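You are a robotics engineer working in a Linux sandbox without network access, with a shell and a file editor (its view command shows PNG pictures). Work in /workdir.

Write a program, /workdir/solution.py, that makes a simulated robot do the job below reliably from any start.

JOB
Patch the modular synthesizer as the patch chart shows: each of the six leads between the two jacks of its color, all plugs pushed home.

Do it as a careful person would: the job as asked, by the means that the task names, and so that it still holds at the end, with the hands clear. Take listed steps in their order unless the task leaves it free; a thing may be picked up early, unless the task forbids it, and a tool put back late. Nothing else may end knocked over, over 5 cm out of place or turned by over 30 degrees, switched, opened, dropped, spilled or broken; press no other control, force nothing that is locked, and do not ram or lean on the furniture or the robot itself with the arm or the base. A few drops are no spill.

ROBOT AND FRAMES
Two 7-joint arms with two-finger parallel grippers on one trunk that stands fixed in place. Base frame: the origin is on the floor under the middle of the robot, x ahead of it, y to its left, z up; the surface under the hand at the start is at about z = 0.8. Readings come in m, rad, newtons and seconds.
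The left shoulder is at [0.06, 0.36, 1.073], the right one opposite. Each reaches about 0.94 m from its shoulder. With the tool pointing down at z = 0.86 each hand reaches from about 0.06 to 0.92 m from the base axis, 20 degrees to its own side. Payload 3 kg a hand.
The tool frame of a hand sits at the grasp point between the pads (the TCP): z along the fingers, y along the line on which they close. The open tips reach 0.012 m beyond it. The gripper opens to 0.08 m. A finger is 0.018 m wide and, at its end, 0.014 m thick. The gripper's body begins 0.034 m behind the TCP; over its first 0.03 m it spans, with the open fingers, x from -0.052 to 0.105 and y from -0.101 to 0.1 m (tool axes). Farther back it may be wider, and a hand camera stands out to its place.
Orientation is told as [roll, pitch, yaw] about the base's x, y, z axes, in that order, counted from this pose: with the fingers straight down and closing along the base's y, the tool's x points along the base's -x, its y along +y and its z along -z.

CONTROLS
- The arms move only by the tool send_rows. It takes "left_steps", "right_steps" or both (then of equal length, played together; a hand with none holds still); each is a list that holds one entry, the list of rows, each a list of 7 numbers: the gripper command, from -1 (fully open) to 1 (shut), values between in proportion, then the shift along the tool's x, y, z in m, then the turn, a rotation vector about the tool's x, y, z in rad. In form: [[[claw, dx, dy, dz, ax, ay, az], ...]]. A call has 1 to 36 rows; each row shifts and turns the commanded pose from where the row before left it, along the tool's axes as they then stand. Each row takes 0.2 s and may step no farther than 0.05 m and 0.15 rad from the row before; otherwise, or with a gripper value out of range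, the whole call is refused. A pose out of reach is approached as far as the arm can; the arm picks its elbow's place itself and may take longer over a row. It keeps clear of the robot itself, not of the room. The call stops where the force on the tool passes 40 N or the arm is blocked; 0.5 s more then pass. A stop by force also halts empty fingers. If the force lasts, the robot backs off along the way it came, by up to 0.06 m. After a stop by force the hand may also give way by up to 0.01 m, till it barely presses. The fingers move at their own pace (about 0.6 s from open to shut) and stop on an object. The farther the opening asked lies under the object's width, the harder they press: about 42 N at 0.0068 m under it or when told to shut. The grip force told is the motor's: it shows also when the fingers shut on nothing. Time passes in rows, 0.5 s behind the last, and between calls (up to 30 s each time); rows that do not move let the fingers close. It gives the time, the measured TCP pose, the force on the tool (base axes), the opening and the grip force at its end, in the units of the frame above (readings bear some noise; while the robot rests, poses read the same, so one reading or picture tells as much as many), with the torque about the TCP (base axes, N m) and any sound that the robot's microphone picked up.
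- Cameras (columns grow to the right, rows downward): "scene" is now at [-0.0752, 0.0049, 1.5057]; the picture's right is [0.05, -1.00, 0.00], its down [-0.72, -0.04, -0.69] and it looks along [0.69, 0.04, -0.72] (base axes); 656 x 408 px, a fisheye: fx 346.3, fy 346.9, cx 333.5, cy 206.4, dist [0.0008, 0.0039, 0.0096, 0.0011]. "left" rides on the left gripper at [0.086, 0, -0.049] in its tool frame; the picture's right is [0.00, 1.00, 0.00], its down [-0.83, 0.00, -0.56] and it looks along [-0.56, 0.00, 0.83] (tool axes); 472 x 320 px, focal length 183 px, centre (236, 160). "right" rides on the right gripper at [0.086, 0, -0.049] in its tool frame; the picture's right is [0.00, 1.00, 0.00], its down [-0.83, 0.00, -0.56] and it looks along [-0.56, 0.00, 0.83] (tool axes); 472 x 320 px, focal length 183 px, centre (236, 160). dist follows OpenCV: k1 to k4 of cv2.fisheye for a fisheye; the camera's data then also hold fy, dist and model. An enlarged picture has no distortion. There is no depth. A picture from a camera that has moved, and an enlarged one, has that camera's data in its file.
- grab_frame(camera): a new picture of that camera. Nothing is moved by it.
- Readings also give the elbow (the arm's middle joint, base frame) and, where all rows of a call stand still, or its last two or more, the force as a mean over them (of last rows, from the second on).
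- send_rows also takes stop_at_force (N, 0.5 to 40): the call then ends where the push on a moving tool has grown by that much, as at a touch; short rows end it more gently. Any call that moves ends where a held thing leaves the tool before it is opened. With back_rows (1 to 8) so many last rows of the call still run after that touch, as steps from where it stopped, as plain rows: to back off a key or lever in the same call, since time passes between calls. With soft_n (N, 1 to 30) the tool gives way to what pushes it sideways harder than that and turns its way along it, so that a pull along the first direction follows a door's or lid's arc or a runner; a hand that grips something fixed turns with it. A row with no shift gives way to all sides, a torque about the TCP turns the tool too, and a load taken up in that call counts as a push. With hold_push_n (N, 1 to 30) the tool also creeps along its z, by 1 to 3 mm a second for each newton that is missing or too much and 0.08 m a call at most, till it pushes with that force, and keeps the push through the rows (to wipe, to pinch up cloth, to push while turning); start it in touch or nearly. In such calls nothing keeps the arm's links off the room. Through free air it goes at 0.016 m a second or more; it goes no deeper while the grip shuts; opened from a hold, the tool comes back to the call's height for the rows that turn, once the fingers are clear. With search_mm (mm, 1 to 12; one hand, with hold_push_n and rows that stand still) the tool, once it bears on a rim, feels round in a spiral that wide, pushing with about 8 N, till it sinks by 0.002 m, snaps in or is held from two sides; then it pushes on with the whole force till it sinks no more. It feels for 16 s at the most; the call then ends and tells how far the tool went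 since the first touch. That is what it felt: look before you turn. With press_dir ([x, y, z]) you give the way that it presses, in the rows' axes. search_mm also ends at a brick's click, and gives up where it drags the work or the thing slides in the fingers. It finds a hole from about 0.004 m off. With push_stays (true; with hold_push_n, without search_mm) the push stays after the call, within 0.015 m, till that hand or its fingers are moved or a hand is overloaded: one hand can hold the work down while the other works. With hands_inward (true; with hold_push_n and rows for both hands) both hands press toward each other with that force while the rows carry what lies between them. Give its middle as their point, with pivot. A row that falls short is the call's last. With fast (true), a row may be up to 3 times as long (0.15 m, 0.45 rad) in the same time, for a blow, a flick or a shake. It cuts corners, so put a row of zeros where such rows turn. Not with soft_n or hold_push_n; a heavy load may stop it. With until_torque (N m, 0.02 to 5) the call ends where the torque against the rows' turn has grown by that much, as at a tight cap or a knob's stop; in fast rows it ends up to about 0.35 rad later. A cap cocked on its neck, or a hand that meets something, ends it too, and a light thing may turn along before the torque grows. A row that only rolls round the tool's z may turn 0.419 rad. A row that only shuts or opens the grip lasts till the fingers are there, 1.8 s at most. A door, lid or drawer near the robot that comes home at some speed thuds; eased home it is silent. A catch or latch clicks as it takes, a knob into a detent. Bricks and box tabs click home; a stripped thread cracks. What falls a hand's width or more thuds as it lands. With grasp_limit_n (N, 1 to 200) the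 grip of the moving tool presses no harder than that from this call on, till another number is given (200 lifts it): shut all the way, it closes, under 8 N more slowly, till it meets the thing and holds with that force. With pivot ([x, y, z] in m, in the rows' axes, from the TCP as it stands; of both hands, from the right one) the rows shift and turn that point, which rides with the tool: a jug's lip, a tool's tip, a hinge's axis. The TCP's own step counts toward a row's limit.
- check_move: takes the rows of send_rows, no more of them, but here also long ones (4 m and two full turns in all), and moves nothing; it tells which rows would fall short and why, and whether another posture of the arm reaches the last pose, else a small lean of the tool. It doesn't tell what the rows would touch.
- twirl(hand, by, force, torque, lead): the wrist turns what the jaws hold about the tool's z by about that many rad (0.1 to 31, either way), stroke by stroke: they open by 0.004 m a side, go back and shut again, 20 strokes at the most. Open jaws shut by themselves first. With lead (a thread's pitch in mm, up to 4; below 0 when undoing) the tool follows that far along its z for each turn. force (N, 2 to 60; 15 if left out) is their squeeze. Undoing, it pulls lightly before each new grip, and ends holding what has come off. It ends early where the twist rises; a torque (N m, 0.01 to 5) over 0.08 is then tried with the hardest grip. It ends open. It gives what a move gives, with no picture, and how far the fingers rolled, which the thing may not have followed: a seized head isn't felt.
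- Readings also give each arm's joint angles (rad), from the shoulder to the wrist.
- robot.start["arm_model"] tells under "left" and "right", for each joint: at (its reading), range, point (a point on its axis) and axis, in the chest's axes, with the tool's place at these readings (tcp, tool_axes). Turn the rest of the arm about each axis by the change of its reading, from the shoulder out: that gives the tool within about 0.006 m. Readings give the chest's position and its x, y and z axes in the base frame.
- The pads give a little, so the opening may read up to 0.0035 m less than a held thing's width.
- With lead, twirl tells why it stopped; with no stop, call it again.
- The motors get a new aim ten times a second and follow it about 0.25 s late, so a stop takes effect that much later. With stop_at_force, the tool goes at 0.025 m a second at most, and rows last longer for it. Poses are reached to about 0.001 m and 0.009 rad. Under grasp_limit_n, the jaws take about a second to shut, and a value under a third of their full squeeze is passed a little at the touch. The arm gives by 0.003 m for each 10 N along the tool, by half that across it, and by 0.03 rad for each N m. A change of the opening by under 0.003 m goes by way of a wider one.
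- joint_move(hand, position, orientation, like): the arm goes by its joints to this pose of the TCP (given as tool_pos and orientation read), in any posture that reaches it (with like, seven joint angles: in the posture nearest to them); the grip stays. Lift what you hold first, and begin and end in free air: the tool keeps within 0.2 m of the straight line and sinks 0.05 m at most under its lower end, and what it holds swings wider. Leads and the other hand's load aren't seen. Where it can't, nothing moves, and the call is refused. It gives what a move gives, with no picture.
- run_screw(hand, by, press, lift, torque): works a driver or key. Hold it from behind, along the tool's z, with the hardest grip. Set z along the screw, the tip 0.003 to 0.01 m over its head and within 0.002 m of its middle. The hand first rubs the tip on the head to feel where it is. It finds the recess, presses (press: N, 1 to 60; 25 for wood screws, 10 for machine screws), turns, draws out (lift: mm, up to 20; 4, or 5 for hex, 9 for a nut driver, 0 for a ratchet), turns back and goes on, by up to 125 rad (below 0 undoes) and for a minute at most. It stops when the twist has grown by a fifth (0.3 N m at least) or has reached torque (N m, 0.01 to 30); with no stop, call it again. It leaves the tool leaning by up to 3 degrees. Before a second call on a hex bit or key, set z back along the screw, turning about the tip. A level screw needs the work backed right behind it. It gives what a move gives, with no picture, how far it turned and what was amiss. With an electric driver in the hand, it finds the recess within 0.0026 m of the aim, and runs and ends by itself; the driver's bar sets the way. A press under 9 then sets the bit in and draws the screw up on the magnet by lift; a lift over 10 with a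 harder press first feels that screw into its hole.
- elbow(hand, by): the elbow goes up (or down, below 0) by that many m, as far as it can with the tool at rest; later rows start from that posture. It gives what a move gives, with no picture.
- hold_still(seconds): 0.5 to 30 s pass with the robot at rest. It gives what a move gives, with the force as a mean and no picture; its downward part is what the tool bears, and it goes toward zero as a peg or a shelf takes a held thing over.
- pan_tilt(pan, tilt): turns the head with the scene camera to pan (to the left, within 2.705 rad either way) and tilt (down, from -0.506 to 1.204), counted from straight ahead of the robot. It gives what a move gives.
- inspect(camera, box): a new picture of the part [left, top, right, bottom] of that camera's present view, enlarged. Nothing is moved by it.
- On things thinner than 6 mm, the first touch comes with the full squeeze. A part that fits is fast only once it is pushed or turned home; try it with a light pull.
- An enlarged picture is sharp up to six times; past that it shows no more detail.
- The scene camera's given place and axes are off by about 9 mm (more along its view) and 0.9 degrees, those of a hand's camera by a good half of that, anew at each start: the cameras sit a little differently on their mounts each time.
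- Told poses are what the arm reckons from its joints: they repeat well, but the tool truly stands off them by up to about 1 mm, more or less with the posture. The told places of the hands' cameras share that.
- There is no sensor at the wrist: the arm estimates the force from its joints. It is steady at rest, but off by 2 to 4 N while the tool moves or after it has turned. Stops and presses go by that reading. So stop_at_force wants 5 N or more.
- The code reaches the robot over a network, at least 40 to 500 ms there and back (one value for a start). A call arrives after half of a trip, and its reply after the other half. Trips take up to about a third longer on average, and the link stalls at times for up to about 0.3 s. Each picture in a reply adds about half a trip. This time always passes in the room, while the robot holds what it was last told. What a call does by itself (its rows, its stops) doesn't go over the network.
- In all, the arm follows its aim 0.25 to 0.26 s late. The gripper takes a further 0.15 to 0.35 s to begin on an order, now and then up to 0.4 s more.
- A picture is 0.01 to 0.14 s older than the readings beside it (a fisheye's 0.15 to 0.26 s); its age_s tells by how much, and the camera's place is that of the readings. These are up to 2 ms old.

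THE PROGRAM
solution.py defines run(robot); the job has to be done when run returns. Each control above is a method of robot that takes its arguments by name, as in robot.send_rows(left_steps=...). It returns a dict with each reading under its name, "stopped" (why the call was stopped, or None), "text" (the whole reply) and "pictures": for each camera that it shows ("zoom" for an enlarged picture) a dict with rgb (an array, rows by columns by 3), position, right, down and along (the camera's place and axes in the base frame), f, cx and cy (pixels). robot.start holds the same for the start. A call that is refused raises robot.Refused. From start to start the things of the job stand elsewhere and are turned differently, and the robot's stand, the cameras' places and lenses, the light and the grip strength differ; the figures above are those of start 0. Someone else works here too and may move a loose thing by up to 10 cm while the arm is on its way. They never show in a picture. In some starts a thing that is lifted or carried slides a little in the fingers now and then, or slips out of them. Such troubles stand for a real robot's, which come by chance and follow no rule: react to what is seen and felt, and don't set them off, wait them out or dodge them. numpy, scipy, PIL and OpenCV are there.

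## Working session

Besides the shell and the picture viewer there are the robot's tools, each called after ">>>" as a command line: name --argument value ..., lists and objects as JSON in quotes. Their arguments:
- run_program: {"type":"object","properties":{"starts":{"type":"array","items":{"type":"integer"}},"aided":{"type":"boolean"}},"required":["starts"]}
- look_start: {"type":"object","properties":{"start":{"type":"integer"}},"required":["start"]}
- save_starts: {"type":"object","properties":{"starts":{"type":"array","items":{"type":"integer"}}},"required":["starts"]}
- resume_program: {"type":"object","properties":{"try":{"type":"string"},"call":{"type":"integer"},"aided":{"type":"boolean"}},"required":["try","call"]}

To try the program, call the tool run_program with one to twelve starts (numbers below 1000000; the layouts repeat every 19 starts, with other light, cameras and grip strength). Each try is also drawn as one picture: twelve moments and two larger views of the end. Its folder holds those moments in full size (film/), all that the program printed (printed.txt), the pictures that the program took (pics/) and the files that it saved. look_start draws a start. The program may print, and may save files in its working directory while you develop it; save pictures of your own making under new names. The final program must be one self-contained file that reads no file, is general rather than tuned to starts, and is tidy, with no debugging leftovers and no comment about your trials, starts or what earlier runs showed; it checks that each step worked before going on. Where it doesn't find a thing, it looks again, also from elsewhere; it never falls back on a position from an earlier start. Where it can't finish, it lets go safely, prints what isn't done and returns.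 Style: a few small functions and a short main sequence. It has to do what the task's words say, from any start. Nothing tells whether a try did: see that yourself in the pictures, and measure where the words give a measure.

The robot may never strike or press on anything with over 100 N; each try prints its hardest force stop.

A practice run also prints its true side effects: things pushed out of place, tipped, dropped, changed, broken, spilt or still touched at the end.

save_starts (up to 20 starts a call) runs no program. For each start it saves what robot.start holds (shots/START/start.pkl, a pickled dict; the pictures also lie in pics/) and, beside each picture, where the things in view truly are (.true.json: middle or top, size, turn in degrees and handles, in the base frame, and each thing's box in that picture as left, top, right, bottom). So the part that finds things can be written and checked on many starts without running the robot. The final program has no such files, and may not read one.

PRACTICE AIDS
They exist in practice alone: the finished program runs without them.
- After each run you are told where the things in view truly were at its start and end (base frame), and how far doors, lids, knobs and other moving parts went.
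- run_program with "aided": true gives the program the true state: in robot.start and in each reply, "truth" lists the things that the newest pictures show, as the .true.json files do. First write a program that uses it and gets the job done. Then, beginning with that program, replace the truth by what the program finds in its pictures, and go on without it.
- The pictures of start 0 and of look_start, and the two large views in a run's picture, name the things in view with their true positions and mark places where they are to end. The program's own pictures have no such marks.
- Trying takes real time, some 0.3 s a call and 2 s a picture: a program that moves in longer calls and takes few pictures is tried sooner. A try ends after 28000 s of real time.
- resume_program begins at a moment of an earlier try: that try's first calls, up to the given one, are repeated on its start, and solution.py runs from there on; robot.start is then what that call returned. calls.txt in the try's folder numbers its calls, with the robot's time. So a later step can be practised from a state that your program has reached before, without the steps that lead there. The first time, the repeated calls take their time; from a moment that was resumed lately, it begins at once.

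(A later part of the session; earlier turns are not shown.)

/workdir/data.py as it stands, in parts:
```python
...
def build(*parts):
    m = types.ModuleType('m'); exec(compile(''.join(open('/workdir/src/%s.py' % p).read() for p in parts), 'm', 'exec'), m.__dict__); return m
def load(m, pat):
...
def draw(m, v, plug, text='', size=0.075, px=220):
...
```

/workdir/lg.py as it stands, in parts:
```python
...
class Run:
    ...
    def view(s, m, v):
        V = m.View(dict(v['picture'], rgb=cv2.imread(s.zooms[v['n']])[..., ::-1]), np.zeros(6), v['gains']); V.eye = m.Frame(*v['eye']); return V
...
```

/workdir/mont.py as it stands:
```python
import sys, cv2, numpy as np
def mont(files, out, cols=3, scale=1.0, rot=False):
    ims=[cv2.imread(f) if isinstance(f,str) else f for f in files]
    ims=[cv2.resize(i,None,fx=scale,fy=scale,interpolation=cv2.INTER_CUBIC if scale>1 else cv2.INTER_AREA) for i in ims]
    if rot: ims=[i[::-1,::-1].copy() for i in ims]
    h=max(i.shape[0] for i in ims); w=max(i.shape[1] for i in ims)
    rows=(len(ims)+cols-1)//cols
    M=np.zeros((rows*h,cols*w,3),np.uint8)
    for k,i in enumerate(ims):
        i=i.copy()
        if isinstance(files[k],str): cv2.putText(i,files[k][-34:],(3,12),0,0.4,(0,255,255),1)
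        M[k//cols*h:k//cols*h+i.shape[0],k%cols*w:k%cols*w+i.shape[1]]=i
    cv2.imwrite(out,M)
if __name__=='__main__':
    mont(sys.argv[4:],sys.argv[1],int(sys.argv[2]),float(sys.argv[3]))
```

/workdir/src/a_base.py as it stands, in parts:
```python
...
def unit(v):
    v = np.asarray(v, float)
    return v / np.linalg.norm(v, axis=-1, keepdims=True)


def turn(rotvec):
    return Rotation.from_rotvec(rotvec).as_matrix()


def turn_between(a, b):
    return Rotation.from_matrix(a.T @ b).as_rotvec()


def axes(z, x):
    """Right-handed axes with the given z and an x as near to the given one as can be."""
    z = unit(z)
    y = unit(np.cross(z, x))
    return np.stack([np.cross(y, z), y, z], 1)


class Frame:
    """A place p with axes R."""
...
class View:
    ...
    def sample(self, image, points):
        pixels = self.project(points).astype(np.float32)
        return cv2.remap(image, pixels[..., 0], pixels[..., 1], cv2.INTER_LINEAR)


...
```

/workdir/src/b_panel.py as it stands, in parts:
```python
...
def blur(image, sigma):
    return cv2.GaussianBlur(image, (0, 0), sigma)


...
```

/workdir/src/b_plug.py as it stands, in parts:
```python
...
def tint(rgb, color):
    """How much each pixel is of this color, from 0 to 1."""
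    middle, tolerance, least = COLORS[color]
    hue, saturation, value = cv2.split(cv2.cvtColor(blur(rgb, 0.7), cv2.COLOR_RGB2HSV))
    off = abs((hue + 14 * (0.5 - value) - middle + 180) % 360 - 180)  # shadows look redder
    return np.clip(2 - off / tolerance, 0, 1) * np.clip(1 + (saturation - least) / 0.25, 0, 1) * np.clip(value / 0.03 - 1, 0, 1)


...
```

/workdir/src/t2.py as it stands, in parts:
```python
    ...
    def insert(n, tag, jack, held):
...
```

```bash
cd /workdir; cat > pl.sh <<'E'
#!/bin/bash
# pl.sh RUN [from-pattern] : compact log
awk -v p="${2:-=====}" '$0~p{f=1} /^Traceback/{exit} f{print}' /workdir/runs/$1/printed.txt | grep -v "^panel score\|find_lying\|^ *$" | sed 's/plug_in\///; s/catch_with_right\///; s/send_rows //; s/: the force on the tool changed by as much.*//; s/, .stopped in row 3 (right hand): it sank.*//; s/, approached as far as the arm can//' | cut -c1-${W:-170}
E
chmod +x pl.sh; ./pl.sh 016_start38 catch_with | head -12; ./pl.sh 016_start51 catch_with | head -16;  ./pl.sh 016_start44 "= orange" | head -75
```

```text
-- catch_with_right purple #68 t 99.9
   fit catch purple z21 [-1.4 -8.6 -2.2] [-2.7 -2.1] [0.76 0.79]
   fit catch purple z23 [-1.7  5.5  1.3] [-0.3  2.5] [0.81 0.91]
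   r [0.67  0.01  0.939] F [2.1, -1.0, 1.9] gap 0.011 q [0.7, 0.5, -0.2, 1.9, -1.6, 0.3, 2.0] el [0.24, -0.23, 1.31]
   l [0.666 0.17  1.08 ] F [0.7, -1.0, 0.0] gap 0.0108 q [-0.3, 0.2, 0.5, 1.9, 0.8, 1.0, -1.8] el [0.21, 0.37, 1.36]
-- plug_in purple 6 #80 t 115.1
   jacks [3, 6] [-0.298  0.031 -0.096  1.226]
   fit measure purple z25 [-1.1 -0.5  1.1] [ 0.7 -0.5] [0.28 0.64]
SETBACK the purple plug is not in the hand as it should be
-- plug_in purple 6 #85 t 123.6
   jacks [2, 6] [-0.124 -0.138 -0.329 -0.114]
   fit measure purple z27 [-1.4 -0.9  1.1] [ 0.8 -0.4] [0.31 0.65]
-- catch_with_right purple #67 t 102.0
   fit catch purple z20 [-2.5 -2.1 -1.4] [-2.1 -0.7] [0.71 0.88]
   fit catch purple z22 [ 0.2 -0.2  0.3] [-0.2  0.1] [0.76 0.98]
   r [ 0.581 -0.116  0.939] F [-0.8, 0.6, -0.6] gap 0.0111 q [-1.5, -0.8, 1.8, 2.5, -0.6, -0.5, 1.3] el [0.12, -0.12, 1.28]
   l [0.563 0.043 1.082] F [-0.7, 0.5, 0.2] gap 0.0107 q [-0.9, -0.0, 1.4, 2.2, 1.0, 0.8, -1.7] el [0.13, 0.32, 1.39]
-- plug_in purple 6 #79 t 117.8
   #80 carry ['right hand out of reach: row 7 (row 7: joint 6 at its end (1 is at the shoulder); short by 0.01 ']
   SHORT by [ 0.035 -0.275 -0.039] r [ 0.489 -0.179  0.932] F [0.5, 0.5, 3.3] gap 0.0111 q [-1.3, -0.5, 1.8, 2.9, -0.1, -0.6, 0.7] el [0.09, -0.18, 1.35]
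   SHORT by [ 0.077 -0.267 -0.045] l [0.471 0.012 0.985] F [0.9, 1.8, 0.3] gap 0.0107 q [-0.9, -0.1, 1.5, 2.4, 1.5, 0.7, -2.0] el [0.1, 0.28, 1.39]
SETBACK a move was cut short (None)
-- plug_in purple 6 #81 t 121.9
   #82 carry ['right hand out of reach: row 3 (row 3: joint 6 at its end (1 is at the shoulder); short by 0.026']
   SHORT by [ 0.033 -0.274 -0.041] r [ 0.491 -0.18   0.934] F [1.2, 0.3, 0.7] gap 0.0111 q [-1.3, -0.4, 1.8, 2.9, -0.1, -0.6, 0.6] el [0.09, -0.19, 1.35]
   SHORT by [ 0.075 -0.247 -0.045] l [ 0.473 -0.008  0.986] F [-0.8, 0.1, -1.9] gap 0.0107 q [-1.1, -0.2, 1.7, 2.4, 1.5, 0.7, -2.0] el [0.1, 0.26, 1.38]
SETBACK a move was cut short (None)
-- plug_in purple 6 #83 t 125.0
===== orange
-- check_plugs #132 t 220.9
   jacks [10] [ 0.275 -0.356 -0.129 -3.695]
   panel [0.6905, -0.391, 0.8409] 1.81
   fit check_plugs purple z41 [-0.1  0.2  1.1] [-0.1 -0.7] [0.81]
   fit check_plugs purple z41 [-0.2  0.4 -1.6] [-0.2 -0.6] [0.72]
plugged {6: np.True_, 11: np.True_}
-- pick_up orange #135 t 225.1
   fit pick_up orange z47 [ 0.2 -0.  -1.1] [0.  0.3] [0.93]
   r [ 0.612 -0.377  1.001] F [2.4, 2.2, -0.6] gap 0.0169 q [0.2, 0.1, -0.2, 2.2, -0.0, 0.8, -0.0] el [0.16, -0.36, 1.38]
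   l [ 0.687 -0.015  1.085] F [-1.7, 1.0, -0.5] gap 0.0106 q [-0.4, 0.8, 1.1, 1.5, -0.3, 0.9, -0.9] el [0.31, 0.38, 1.28]
-- catch_with_right orange #148 t 249.4
   fit catch orange z48 [-3.4  0.8 -1. ] [-4.1  1.2] [0.92 0.64]
   fit catch orange z50 [ 0.4 -0.1 -0.6] [1.4 0.3] [0.9  0.72]
   r [ 0.712 -0.169  0.942] F [-1.6, -1.7, -0.6] gap 0.0111 q [1.1, 0.8, -1.1, 2.1, -0.7, -0.4, 1.4] el [0.23, -0.16, 1.27]
   l [ 0.707 -0.009  1.084] F [-0.8, 0.8, 0.2] gap 0.0106 q [-0.5, 0.9, 1.3, 1.6, -0.2, 0.8, -1.0] el [0.33, 0.42, 1.25]
-- plug_in orange 13 #160 t 266.5
   jacks [0, 1] none
   fit measure orange z52 [ 1.2 -0.1  1.5] [ 0.9 -0.1] [0.53 0.55]
   jacks [0, 2] [ 1.645  0.843 -0.243  7.922]
   fit measure orange z54 [-1.7  0.3 -2.7] [ 2.7 -0.1] [0.74 0.33]
   #169 push_home ["stopped in row 8 (right hand)
   #170 push_home ['the right tool went since the first touch: [0.0003, -0.0026, -0.0135]', 'heard: snap'
   pushed [ 0.649 -1.767 15.261] [-2.5 -1.1 15.3]
   r [ 0.627 -0.505  0.884] F [0.0, 0.3, -2.1] gap 0.0171 q [-1.1, 0.6, 0.8, 2.5, -0.1, -0.6, -0.6] el [0.22, -0.54, 1.29]
   l [ 0.628 -0.308  0.943] F [-1.0, 1.5, -0.5] gap 0.0106 q [0.4, 1.2, 0.9, 1.0, -0.3, 0.6, -0.8] el [0.33, 0.19, 1.13]
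-- hand_over orange 13 #174 t 295.4
   fit hand_over orange z56 [ 0.   1.2 -1.2] [-0.5 -1.2] [0.96 0.49]
   r [ 0.596 -0.396  0.955] F [-2.8, -1.5, 1.7] gap 0.0111 q [-1.2, 0.5, 1.1, 2.1, -0.1, 1.1, 0.1] el [0.19, -0.5, 1.34]
   l [ 0.589 -0.225  0.987] F [-2.3, 1.0, -1.3] gap 0.0295 q [-0.2, 1.3, 1.3, 1.7, -0.0, 0.3, -1.0] el [0.38, 0.34, 1.13]
-- plug_in orange 5 #182 t 310.6
   jacks [3, 3] [ 0.527 -0.695 -0.345 -3.686]
   fit measure orange z58 [ 0.4 -0.4  0.4] [2.1 1. ] [0.87 0.45]
   peek z60 [-3.9 -0.2  1. ]
   jacks [4, 4] [-0.213  0.131 -0.406  2.722]
   fit measure orange z61 [ 0.2 -0.1  0. ] [-0.8  0. ] [0.83 0.49]
   #193 push_home ['heard: snap']
   pushed [-0.543 -0.194 14.555] [-1.3 -0.8 14.8]
   peek z63 [ 1.8 -0.9  1. ]
   peek z64 [ 0.8 -1.5 -4. ]
   r [ 0.632 -0.466  0.889] F [0.8, -1.5, -4.0] gap 0.0169 q [-1.0, 0.4, 0.8, 2.2, -0.6, 0.4, 0.2] el [0.21, -0.49, 1.33]
   l [ 0.667 -0.269  0.943] F [-1.2, 0.7, -0.4] gap 0.0295 q [0.3, 1.2, 0.9, 1.0, -0.2, 0.6, -0.9] el [0.34, 0.21, 1.13]
   peek z65 [ 2.7 -0.7 -1.7]
===== blue
-- check_plugs #207 t 352.4
   jacks [9] [-0.094 -0.024  0.026 -6.576]
   panel [0.6904, -0.3908, 0.8409] 1.83
   fit check_plugs orange z66 [-0.   0.5  1.6] [ 0.1 -1. ] [0.8]
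   fit check_plugs purple z66 [-0.1  0.2  0.7] [-0.2 -0.2] [0.82]
   fit check_plugs purple z66 [-0.1  0.5 -1.5] [-0.1  0.3] [0.73]
   fit check_plugs orange z66 [-0.1  0.2 -0.2] [-0.4  0.4] [0.83]
plugged {5: np.True_, 6: np.True_, 11: np.True_, 13: np.True_}
-- pick_up blue #210 t 356.7
   fit pick_up blue z72 [-0.2 -1.8 -1.5] [-0.  -2.7] [0.9]
   r [ 0.611 -0.377  1.001] F [0.1, -2.3, -1.2] gap 0.0169 q [0.2, 0.1, -0.2, 2.2, -0.0, 0.8, -0.0] el [0.16, -0.36, 1.38]
   l [0.811 0.044 1.075] F [-1.5, 0.8, 0.2] gap 0.0106 q [-0.1, 1.1, 1.0, 0.8, -0.3, 1.3, -1.1] el [0.37, 0.32, 1.18]
-- catch_with_right blue #223 t 381.8
   fit catch blue z73 [-4.4 -2.1  0.1] [-3.4  0.8] [0.82 0.91]
   fit catch blue z75 [-1.   1.7 -0.5] [0.3 0.6] [0.83 0.98]
   r [ 0.713 -0.169  0.941] F [-0.8, 0.1, 3.6] gap 0.0111 q [1.1, 0.8, -1.1, 2.1, -0.7, -0.4, 1.4] el [0.23, -0.16, 1.27]
   l [ 0.711 -0.01   1.082] F [0.2, 0.5, 0.1] gap 0.0106 q [-0.5, 0.9, 1.2, 1.6, -0.2, 0.8, -1.0] el [0.33, 0.42, 1.25]
-- plug_in blue 12 #235 t 399.5
   jacks [3, 1] [ 1.545 -0.185  0.191 15.788]
   fit measure blue z77 [ 1.4  1.7 -0.7] [-0.1  0.3] [0.53 0.44]
   #240 plug_in ['right hand out of reach: row 2 (row 2: joint 6 at its end (1 is at the shoulder); short by 0.006']
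   SHORT by [ 0.048 -0.    -0.012] r [ 0.624 -0.465  0.891] F [-0.7, 2.4, 4.6] gap 0.0111 q [-0.9, 0.5, 0.7, 2.5, -0.0, -0.6, -0.5] el [0.23, -0.5, 1.31]
SETBACK a move was cut short (None)
-- plug_in blue 12 #241 t 409.5
   jacks [0, 1] none
   fit measure blue z79 [-0.4  0.3 -0.1] [0.9 0.2] [0.48 0.43]
   #246 plug_in ['right hand out of reach: row 2 (row 2: joint 6 at its end (1 is at the shoulder); short by 0.004']
   SHORT by [ 0.044  0.002 -0.01 ] r [ 0.627 -0.468  0.888] F [0.0, 1.2, 3.9] gap 0.0111 q [-1.0, 0.6, 0.7, 2.5, -0.0, -0.6, -0.5] el [0.23, -0.51, 1.31]
SETBACK a move was cut short (None)
-- plug_in blue 12 #247 t 416.6
   #248 carry ['right hand out of reach: row 4 (row 4: joint 6 at its end (1 is at the shoulder); short by 0.006']
```

```bash
cd /workdir && cat > kin.py <<'E'
import pickle, numpy as np
from data import build
m = build('a_base')
np.set_printoptions(precision=2, suppress=True, linewidth=220)
S = pickle.load(open('/workdir/shots/0/start.pkl', 'rb'))
def rot(a, t):
    K = np.array([[0, -a[2], a[1]], [a[2], 0, -a[0]], [-a[1], a[0], 0]]); return np.eye(3) + np.sin(t) * K + (1 - np.cos(t)) * K @ K
class Kin:
    def __init__(s, hand):
        M = S['arm_model'][hand]; s.at, s.range, s.point, s.axis, s.tcp = (np.array(M[k]) for k in ('at', 'range', 'point', 'axis', 'tcp')); s.R = np.array(M['tool_axes']).T
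        s.axis = m.unit(s.axis); s.point = s.point + [0, 0, 1.073]; s.tcp = s.tcp + [0, 0, 1.073]
    def fk(s, q):
        R, t = np.eye(3), np.zeros(3); P, A = [], []
        for p, a, d in zip(s.point, s.axis, q - s.at):
            P.append(R @ p + t); A.append(R @ a); r = rot(a, d); t = R @ (p - r @ p) + t; R = R @ r
        P, A = np.array(P), np.array(A); tcp = R @ s.tcp + t
        return tcp, R @ s.R, np.r_[np.cross(A, tcp - P).T, A.T], P
    def ik(s, q, F, n=30):
        q = np.array(q, float)
        for _ in range(n):
            p, R, J, P = s.fk(q); E = F.R @ R.T
            e = np.r_[F.p - p, 0.5 * np.array([E[2, 1] - E[1, 2], E[0, 2] - E[2, 0], E[1, 0] - E[0, 1]])]
            if abs(e).max() < 1e-4 and np.trace(E) > 2: return q
            d = J.T @ np.linalg.solve(J @ J.T + 1e-4 * np.eye(6), e); q += d / max(1, abs(d).max() / 0.3)
    def margin(s, q): return np.minimum(q - s.range[:, 0], s.range[:, 1] - q)
    def manifold(s, q, F, step=0.1):
        out = [q]
        for sign in (1, -1):
            c = q.copy(); last = None
            for _ in range(150):
                n = np.linalg.svd(s.fk(c)[2])[2][-1]; n = n * (sign * np.sign(n[np.argmax(abs(n))]) if last is None else np.sign(n @ last)); last = n
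                c = s.ik(c + step * n, F)
                if c is None or s.margin(c).min() < 0: break
                out = out + [c] if sign > 0 else [c] + out
        return out
    def follow(s, q, A, B, n=20):
        out = []
        for t in np.linspace(0, 1, n + 1)[1:]:
            q = s.ik(q, m.Frame(A.p + t * (B.p - A.p), A.R @ m.turn(t * m.turn_between(A.R, B.R)))); out.append(q)
        return out
def lean(p, deg, yaw=0):
    a = np.radians(deg); return m.Frame(p, m.turn(m.Z * np.radians(yaw)) @ m.axes([np.sin(a), 0, -np.cos(a)], -m.X))
E
cat > my/k1.py <<'E'
import sys; sys.path.insert(0,'/workdir')
from kin import *
K = Kin('right'); print(K.range.T)
for name, F in [('station0', lean([0.67,0.01,0.94],48)), ('standoff0', lean([0.585,0.01,0.94],48)), ('standoff2', lean([0.545,0.055,0.94],48,-5)), ('standoff13', lean([0.495,-0.12,0.94],48,7)), ('station13', lean([0.58,-0.116,0.94],48,7)), ('lane13', lean([0.52,-0.45,0.88],48,7)), ('lane6', lean([0.627,-0.505,0.88],48,2))]:
    print(name)
    q = K.ik([-1.0,0.7,1.2,2.2,-2.2,0.6,1.7], F, 100)
    M = K.manifold(q, F)
    for c in [M[i] for i in np.linspace(0, len(M)-1, 7).astype(int)]: print('   ', c, 'el', K.fk(c)[3][3], 'wr', K.fk(c)[3][4], K.margin(c).min().round(2))
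E
python my/k1.py; python lg.py c 016_start44 66 82 right | cut -c1-200;  python lg.py c 016_start44 146 162 right | cut -c1-200; python lg.py c 016_start51 52 80 right | cut -c1-200
```

```text
[[-2.86 -1.73 -2.86  0.1  -2.86 -0.58 -3.65]
 [ 2.86  1.73  2.86  3.04  2.86  3.12  2.08]]
station0
    [ 1.8   1.71 -1.53  1.86  1.79  0.73 -0.1 ] el [ 0.07 -0.04  1.03] wr [0.46 0.02 1.01] 0.02
    [ 1.59  0.99 -1.02  1.91  1.03  0.1   0.06] el [ 0.13 -0.07  1.21] wr [0.46 0.   1.01] 0.67
    [ 1.43  0.79 -0.93  2.01 -0.03 -0.03  0.9 ] el [ 0.16 -0.11  1.26] wr [ 0.48 -0.06  1.04] 0.55
    [ 1.16  0.62 -0.73  1.9  -1.06  0.11  1.7 ] el [ 0.2  -0.17  1.29] wr [ 0.52 -0.08  1.09] 0.37
    [ 0.38  0.51  0.19  1.85 -1.57  0.46  1.89] el [ 0.26 -0.26  1.31] wr [ 0.53 -0.07  1.1 ] 0.19
    [-0.34  0.86  1.11  1.88 -1.94  0.94  1.78] el [ 0.33 -0.38  1.25] wr [ 0.53 -0.08  1.09] 0.29
    [-0.52  1.72  1.64  1.97 -2.51  1.55  1.39] el [ 0.37 -0.44  1.03] wr [ 0.51 -0.08  1.07] 0.0
standoff0
    [ 2.06  1.7  -1.49  2.11  1.78  0.73 -0.08] el [-0.02 -0.05  1.03] wr [0.37 0.02 1.01] 0.03
    [ 1.83  0.9  -1.08  2.16  1.01  0.02  0.14] el [ 0.06 -0.08  1.24] wr [ 0.37 -0.    1.01] 0.6
    [ 1.74  0.74 -1.14  2.26 -0.2  -0.07  1.14] el [ 0.09 -0.11  1.28] wr [ 0.41 -0.07  1.05] 0.51
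    [ 1.48  0.51 -0.94  2.12 -1.27  0.13  1.98] el [ 0.14 -0.17  1.32] wr [ 0.45 -0.07  1.1 ] 0.1
    [ 0.49  0.33  0.16  2.1  -1.63  0.5   2.06] el [ 0.21 -0.26  1.34] wr [ 0.46 -0.07  1.11] 0.02
    [-0.38  0.68  1.16  2.12 -1.9   0.94  1.96] el [ 0.3  -0.37  1.3 ] wr [ 0.45 -0.07  1.1 ] 0.12
    [-0.58  1.71  1.62  2.22 -2.5   1.7   1.51] el [ 0.37 -0.46  1.03] wr [ 0.43 -0.08  1.07] 0.02
standoff2
    [-0.04  0.51  0.92  2.09 -1.68  0.93  2.08] el [ 0.26 -0.3   1.32] wr [ 0.41 -0.01  1.11] 0.0
    [-0.18  0.63  1.1   2.09 -1.76  1.05  2.06] el [ 0.29 -0.33  1.31] wr [ 0.41 -0.01  1.11] 0.02
    [-0.29  0.79  1.25  2.1  -1.86  1.2   2.03] el [ 0.31 -0.35  1.28] wr [ 0.41 -0.01  1.11] 0.05
    [-0.37  1.03  1.4   2.12 -2.01  1.4   1.96] el [ 0.35 -0.38  1.22] wr [ 0.41 -0.01  1.1 ] 0.12
    [-0.4   1.23  1.49  2.13 -2.13  1.56  1.89] el [ 0.37 -0.4   1.17] wr [ 0.4  -0.02  1.1 ] 0.19
    [-0.41  1.43  1.56  2.15 -2.27  1.7   1.8 ] el [ 0.38 -0.41  1.12] wr [ 0.4  -0.02  1.09] 0.27
    [-0.41  1.69  1.64  2.18 -2.47  1.86  1.67] el [ 0.38 -0.41  1.04] wr [ 0.39 -0.02  1.08] 0.04
standoff13
    [-1.15  0.49  1.63  2.59 -2.11  0.69  2.07] el [ 0.19 -0.46  1.35] wr [ 0.38 -0.21  1.11] 0.01
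    [-1.14  0.63  1.62  2.61 -2.12  0.81  1.99] el [ 0.21 -0.49  1.33] wr [ 0.38 -0.22  1.11] 0.09
    [-1.13  0.85  1.62  2.64 -2.16  0.97  1.88] el [ 0.23 -0.54  1.28] wr [ 0.37 -0.22  1.1 ] 0.2
    [-1.13  1.07  1.61  2.66 -2.22  1.14  1.77] el [ 0.25 -0.57  1.23] wr [ 0.36 -0.22  1.09] 0.31
    [-1.13  1.28  1.6   2.68 -2.29  1.29  1.65] el [ 0.26 -0.6   1.16] wr [ 0.36 -0.23  1.08] 0.36
    [-1.13  1.5   1.58  2.7  -2.37  1.44  1.54] el [ 0.27 -0.61  1.1 ] wr [ 0.35 -0.23  1.08] 0.23
    [-1.14  1.71  1.55  2.72 -2.47  1.57  1.41] el [ 0.27 -0.61  1.03] wr [ 0.34 -0.23  1.07] 0.02
station13
    [-0.7   0.38  1.12  2.33 -2.1   0.49  2.06] el [ 0.22 -0.4   1.35] wr [ 0.46 -0.21  1.11] 0.02
    [-0.84  0.53  1.28  2.35 -2.1   0.61  1.96] el [ 0.24 -0.44  1.33] wr [ 0.46 -0.21  1.1 ] 0.11
    [-0.93  0.71  1.38  2.37 -2.13  0.76  1.86] el [ 0.26 -0.49  1.3 ] wr [ 0.45 -0.22  1.1 ] 0.22
    [-0.99  0.99  1.47  2.41 -2.2   0.97  1.71] el [ 0.28 -0.54  1.24] wr [ 0.45 -0.22  1.09] 0.37
    [-1.02  1.21  1.51  2.43 -2.26  1.13  1.6 ] el [ 0.29 -0.57  1.18] wr [ 0.44 -0.22  1.08] 0.48
    [-1.03  1.42  1.54  2.45 -2.34  1.27  1.48] el [ 0.29 -0.59  1.12] wr [ 0.43 -0.22  1.07] 0.31
    [-1.04  1.71  1.57  2.48 -2.47  1.45  1.32] el [ 0.29 -0.59  1.03] wr [ 0.42 -0.22  1.06] 0.02
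lane13
    [-2.14  1.72  1.24  2.67 -2.37  0.82  0.61] el [-0.04 -0.66  1.  ] wr [ 0.33 -0.52  0.96] 0.0
    [-2.07  1.53  1.26  2.64 -2.38  0.68  0.77] el [-0.02 -0.68  1.06] wr [ 0.33 -0.53  0.97] 0.2
    [-2.    1.34  1.28  2.61 -2.41  0.56  0.95] el [ 0.   -0.68  1.12] wr [ 0.34 -0.54  0.98] 0.39
    [-1.94  1.17  1.28  2.58 -2.47  0.44  1.15] el [ 0.03 -0.67  1.17] wr [ 0.35 -0.55  0.99] 0.4
    [-1.88  1.02  1.27  2.54 -2.56  0.35  1.36] el [ 0.05 -0.65  1.22] wr [ 0.37 -0.56  1.01] 0.31
    [-1.82  0.89  1.27  2.51 -2.67  0.29  1.59] el [ 0.07 -0.63  1.25] wr [ 0.38 -0.56  1.02] 0.19
    [-1.75  0.75  1.26  2.48 -2.85  0.23  1.9 ] el [ 0.1  -0.6   1.29] wr [ 0.4  -0.55  1.04] 0.01
lane6
    [-1.84  1.73  1.36  2.32 -2.31  0.8   0.67] el [ 0.06 -0.68  1.01] wr [ 0.43 -0.57  0.97] 0.0
    [-1.79  1.52  1.32  2.29 -2.29  0.66  0.82] el [ 0.07 -0.69  1.07] wr [ 0.44 -0.58  0.97] 0.21
    [-1.7   1.27  1.25  2.25 -2.3   0.48  1.03] el [ 0.1  -0.68  1.14] wr [ 0.45 -0.59  0.99] 0.46
    [-1.63  1.1   1.19  2.21 -2.35  0.35  1.22] el [ 0.12 -0.66  1.19] wr [ 0.46 -0.59  1.  ] 0.51
    [-1.52  0.92  1.1   2.16 -2.47  0.23  1.49] el [ 0.15 -0.63  1.23] wr [ 0.47 -0.6   1.01] 0.4
    [-1.43  0.82  1.03  2.12 -2.59  0.17  1.71] el [ 0.17 -0.61  1.26] wr [ 0.48 -0.6   1.03] 0.27
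    [-1.33  0.73  0.96  2.09 -2.79  0.11  2.02] el [ 0.18 -0.58  1.28] wr [ 0.5  -0.59  1.05] 0.06
66 107.3 pick_up/take send_ r [ 0.612 -0.377  1.001] F[1.8, 1.7, 2.7] g0.0799 q[ 0.2  0.  -0.2  2.2 -0.   0.8 -0. ]
67 108.5 pick_up/take send_ r [ 0.612 -0.377  1.001] F[1.9, 1.1, 2.8] g0.0799 q[ 0.2  0.1 -0.2  2.2 -0.   0.8 -0. ]
68 111.7 pick_up send_ r [ 0.612 -0.377  1.001] F[1.2, 1.5, 1.4] g0.0799 q[ 0.2  0.  -0.2  2.2 -0.   0.8 -0. ]
69 113.6 catch_with_right send_ r [ 0.612 -0.378  1.001] F[-1.4, 0.5, 2.5] g0.0799 q[ 0.2  0.  -0.2  2.2 -0.   0.8 -0. ]
70 117.0 catch_with_right/catch send_ r [ 0.626 -0.173  0.94 ] F[-0.1, -0.2, 1.9] g0.0601 q[ 1.5  0.8 -1.3  2.4 -0.8 -0.5  1.4]
74 121.3 catch_with_right/catch send_ r [ 0.668 -0.175  0.938] F[-0.9, 0.0, 2.1] g0.0601 q[ 1.3  0.8 -1.2  2.3 -0.7 -0.5  1.4]
78 127.0 _with_right/catch/take send_ r [ 0.714 -0.172  0.94 ] F[0.2, 1.9, -0.9] g0.0601 q[ 1.2  0.8 -1.1  2.1 -0.7 -0.5  1.4]
79 128.8 _with_right/catch/take send_ r [ 0.714 -0.172  0.94 ] F[1.6, 0.8, 0.7] g0.0111 q[ 1.2  0.8 -1.1  2.1 -0.7 -0.5  1.4]
80 130.3 catch_with_right send_ r [ 0.714 -0.172  0.94 ] F[1.0, 2.9, -0.2] g0.0111 q[ 1.2  0.8 -1.1  2.1 -0.7 -0.5  1.4]
81 135.0 plug_in/carry send_ r [ 0.626 -0.504  0.894] F[0.6, 0.1, -0.5] g0.0111 q[-0.7  0.5  0.3  2.4 -0.5 -0.6  0. ]
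146 244.9 pick_up/take send_ r [ 0.613 -0.377  1.001] F[-0.5, 2.2, -0.1] g0.0169 q[ 0.2  0.1 -0.2  2.2 -0.   0.8 -0. ]
147 246.3 pick_up/take send_ r [ 0.613 -0.377  1.001] F[-0.4, 2.0, 0.0] g0.0169 q[ 0.2  0.1 -0.2  2.2 -0.   0.8 -0. ]
148 249.4 pick_up send_ r [ 0.613 -0.377  1.001] F[2.4, 2.2, -0.6] g0.0169 q[ 0.2  0.1 -0.2  2.2 -0.   0.8 -0. ]
149 251.0 catch_with_right send_ r [ 0.613 -0.376  1.001] F[0.8, 2.7, 0.6] g0.0169 q[ 0.2  0.1 -0.2  2.2 -0.   0.8 -0. ]
150 253.7 catch_with_right/catch send_ r [ 0.625 -0.172  0.942] F[-0.1, 2.4, -0.8] g0.0596 q[ 1.5  0.8 -1.3  2.4 -0.8 -0.5  1.4]
154 257.5 catch_with_right/catch send_ r [ 0.668 -0.17   0.938] F[1.2, 2.0, 1.7] g0.0596 q[ 1.3  0.8 -1.2  2.3 -0.6 -0.5  1.4]
158 263.1 _with_right/catch/take send_ r [ 0.713 -0.169  0.942] F[-1.8, -0.3, 0.5] g0.0596 q[ 1.1  0.8 -1.1  2.1 -0.7 -0.4  1.4]
159 264.9 _with_right/catch/take send_ r [ 0.713 -0.169  0.942] F[-2.1, -0.1, 0.3] g0.0111 q[ 1.1  0.8 -1.1  2.1 -0.7 -0.4  1.4]
160 266.5 catch_with_right send_ r [ 0.713 -0.169  0.942] F[-1.6, -1.7, -0.6] g0.0111 q[ 1.1  0.8 -1.1  2.1 -0.7 -0.4  1.4]
161 271.9 plug_in/carry send_ r [ 0.625 -0.503  0.894] F[-0.4, -0.5, -0.1] g0.0111 q[-0.7  0.5  0.3  2.5 -0.5 -0.6 -0. ]
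52 76.6 park send_ r [ 0.42  -0.601  1.1  ] F[-0.3, 1.3, 1.4] g0.0799 q[ 0.  -0.4 -0.6  2.4 -0.2  1.2 -0.4]
53 77.5 park joint r [ 0.42 -0.6   1.1 ] F[1.0, -1.8, 1.4] g0.0799 q[ 0.  -0.4 -0.6  2.4 -0.2  1.2 -0.4]
54 80.3 heck_plugs/watch_panel send_ r [ 0.499 -0.335  1.001] F[0.6, 0.4, -0.7] g0.0799 q[ 0.3 -0.3 -0.2  2.6 -0.   0.7  0.1]
57 85.0 ick_up/find_lying_plug send_ r [ 0.498 -0.335  1.   ] F[0.8, -0.4, -0.5] g0.0799 q[ 0.3 -0.3 -0.2  2.6 -0.   0.7  0.1]
62 93.1 pick_up send_ r [ 0.499 -0.335  1.   ] F[0.6, -2.2, 0.0] g0.0799 q[ 0.3 -0.3 -0.2  2.6 -0.   0.7  0.1]
65 97.6 pick_up/take send_ r [ 0.499 -0.335  1.   ] F[-1.4, -1.3, -0.4] g0.0799 q[ 0.3 -0.3 -0.2  2.6 -0.   0.7  0.1]
66 99.0 pick_up/take send_ r [ 0.499 -0.335  1.   ] F[-1.6, -0.8, 0.7] g0.0799 q[ 0.3 -0.3 -0.2  2.6 -0.   0.7  0.1]
67 102.0 pick_up send_ r [ 0.499 -0.335  1.   ] F[-0.2, -1.0, 0.7] g0.0799 q[ 0.3 -0.3 -0.2  2.6 -0.   0.7  0.1]
68 103.7 catch_with_right send_ r [ 0.499 -0.335  1.   ] F[-0.2, -0.8, 1.0] g0.0799 q[ 0.3 -0.3 -0.2  2.6 -0.   0.7  0.1]
69 106.7 catch_with_right/catch send_ r [ 0.496 -0.126  0.938] F[1.7, 0.2, -1.6] g0.0599 q[-1.1 -0.8  1.6  2.7 -0.6 -0.5  1.3]
73 109.8 catch_with_right/catch send_ r [ 0.537 -0.123  0.937] F[0.8, -0.9, 0.2] g0.0599 q[-1.3 -0.8  1.7  2.6 -0.6 -0.5  1.3]
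77 114.9 _with_right/catch/take send_ r [ 0.582 -0.118  0.939] F[-0.8, 1.9, 1.1] g0.0599 q[-1.5 -0.8  1.8  2.5 -0.6 -0.5  1.3]
78 116.3 _with_right/catch/take send_ r [ 0.582 -0.117  0.939] F[-0.4, -1.1, 3.4] g0.0111 q[-1.5 -0.8  1.8  2.5 -0.6 -0.5  1.3]
79 117.8 catch_with_right send_ r [ 0.582 -0.117  0.939] F[-0.8, 0.6, -0.6] g0.0111 q[-1.5 -0.8  1.8  2.5 -0.6 -0.5  1.3]
80 120.2 plug_in/carry send_ r [ 0.49  -0.18   0.932] F[0.5, 0.5, 3.3] g0.0111 q[-1.3 -0.5  1.8  2.9 -0.1 -0.6  0.7]
```

```bash
cd /workdir && python lg.py z 016_start44 4 0.72 53 55 58-66 78
```

```text
(no output)
```

View /workdir/my/a.png

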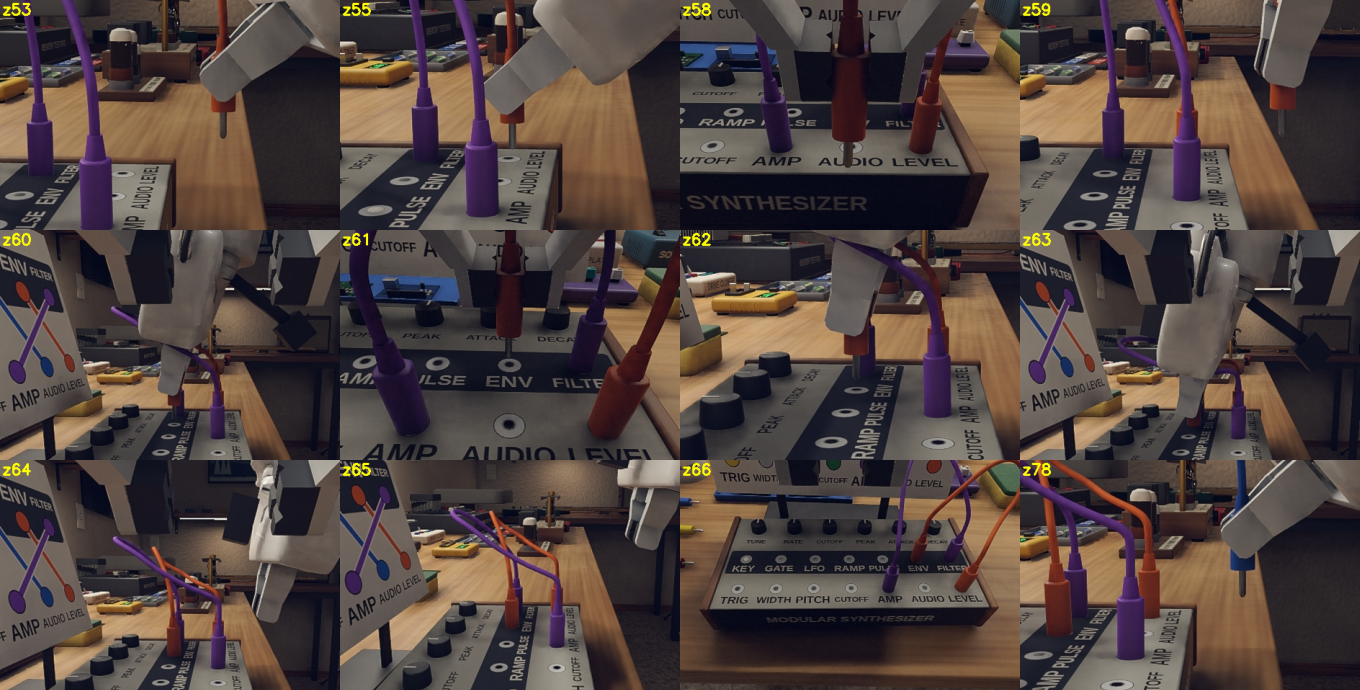

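```bash
cd /workdir && cat > my/fv.py <<'E'
import sys; sys.path.insert(0,'/workdir')
from lg import *
from data import build, draw
from mont import mont
m=build('a_base','b_panel','b_plug')
# fv.py RUN zoom...  : show fits (picture with outline, tint)
ims=[]
for a in sys.argv[1:]:
    if '_' in a: r=Run(a); continue
    for f in r.log['fits']:
        if f['views'][0]['n']==int(a):
            for v in f['views']:
                V=r.view(m,v); P=m.Frame(*f['plug']); ims.append(draw(m,V,P,'z%d %s'%(v['n'],f['scores'].round(2)),px=300))
                px=V.sample(m.blur(V.rgb,1.5),P.out(np.array([[[0,0,z] for z in (-0.02,-0.012,0,0.008)]])))
                print(v['n'],V.gains,cv2.cvtColor(px,cv2.COLOR_RGB2HSV)[0].round(2).tolist())
                t=m.tint(V.rgb,f['color']); V.picture=dict(V.picture,rgb=np.dstack([t*t*232]*3)+m.BLACK_LEVEL); V.gains=np.float32(1); ims.append(draw(m,V,P,px=300))
mont(ims,'/workdir/my/a.png',6 if len(ims)>4 else 4)
E
python my/fv.py 016_start38 25 21 23
```

```text
25 [0.94 0.97 1.12] [[0.0, 0.0, 0.0], [0.0, 0.0, 0.0], [286.2099914550781, 0.7200000286102295, 0.07999999821186066], [286.0799865722656, 0.7099999785423279, 0.09000000357627869]]
26 [0.99 0.97 1.05] [[275.2200012207031, 0.6600000262260437, 0.28999999165534973], [24.90999984741211, 0.07999999821186066, 0.5], [25.190000534057617, 0.15000000596046448, 0.3799999952316284], [281.8800048828125, 0.6499999761581421, 0.23000000417232513]]
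21 [0.94 0.97 1.12] [[278.4800109863281, 0.6499999761581421, 0.28999999165534973], [282.80999755859375, 0.6600000262260437, 0.25], [282.2300109863281, 0.6600000262260437, 0.23000000417232513], [278.4700012207031, 0.6899999976158142, 0.20000000298023224]]
22 [0.99 0.97 1.05] [[281.510009765625, 0.6700000166893005, 0.3199999928474426], [281.3399963378906, 0.6800000071525574, 0.3100000023841858], [290.54998779296875, 0.6299999952316284, 0.30000001192092896], [290.8299865722656, 0.6299999952316284, 0.30000001192092896]]
23 [0.94 0.97 1.12] [[274.55999755859375, 0.6800000071525574, 0.3199999928474426], [279.6700134277344, 0.6499999761581421, 0.25999999046325684], [275.739990234375, 0.6899999976158142, 0.2199999988079071], [275.25, 0.6899999976158142, 0.23000000417232513]]
24 [0.99 0.97 1.05] [[284.94000244140625, 0.6800000071525574, 0.27000001072883606], [283.6300048828125, 0.699999988079071, 0.23999999463558197], [293.510009765625, 0.6499999761581421, 0.25], [293.7699890136719, 0.6399999856948853, 0.23999999463558197]]
```

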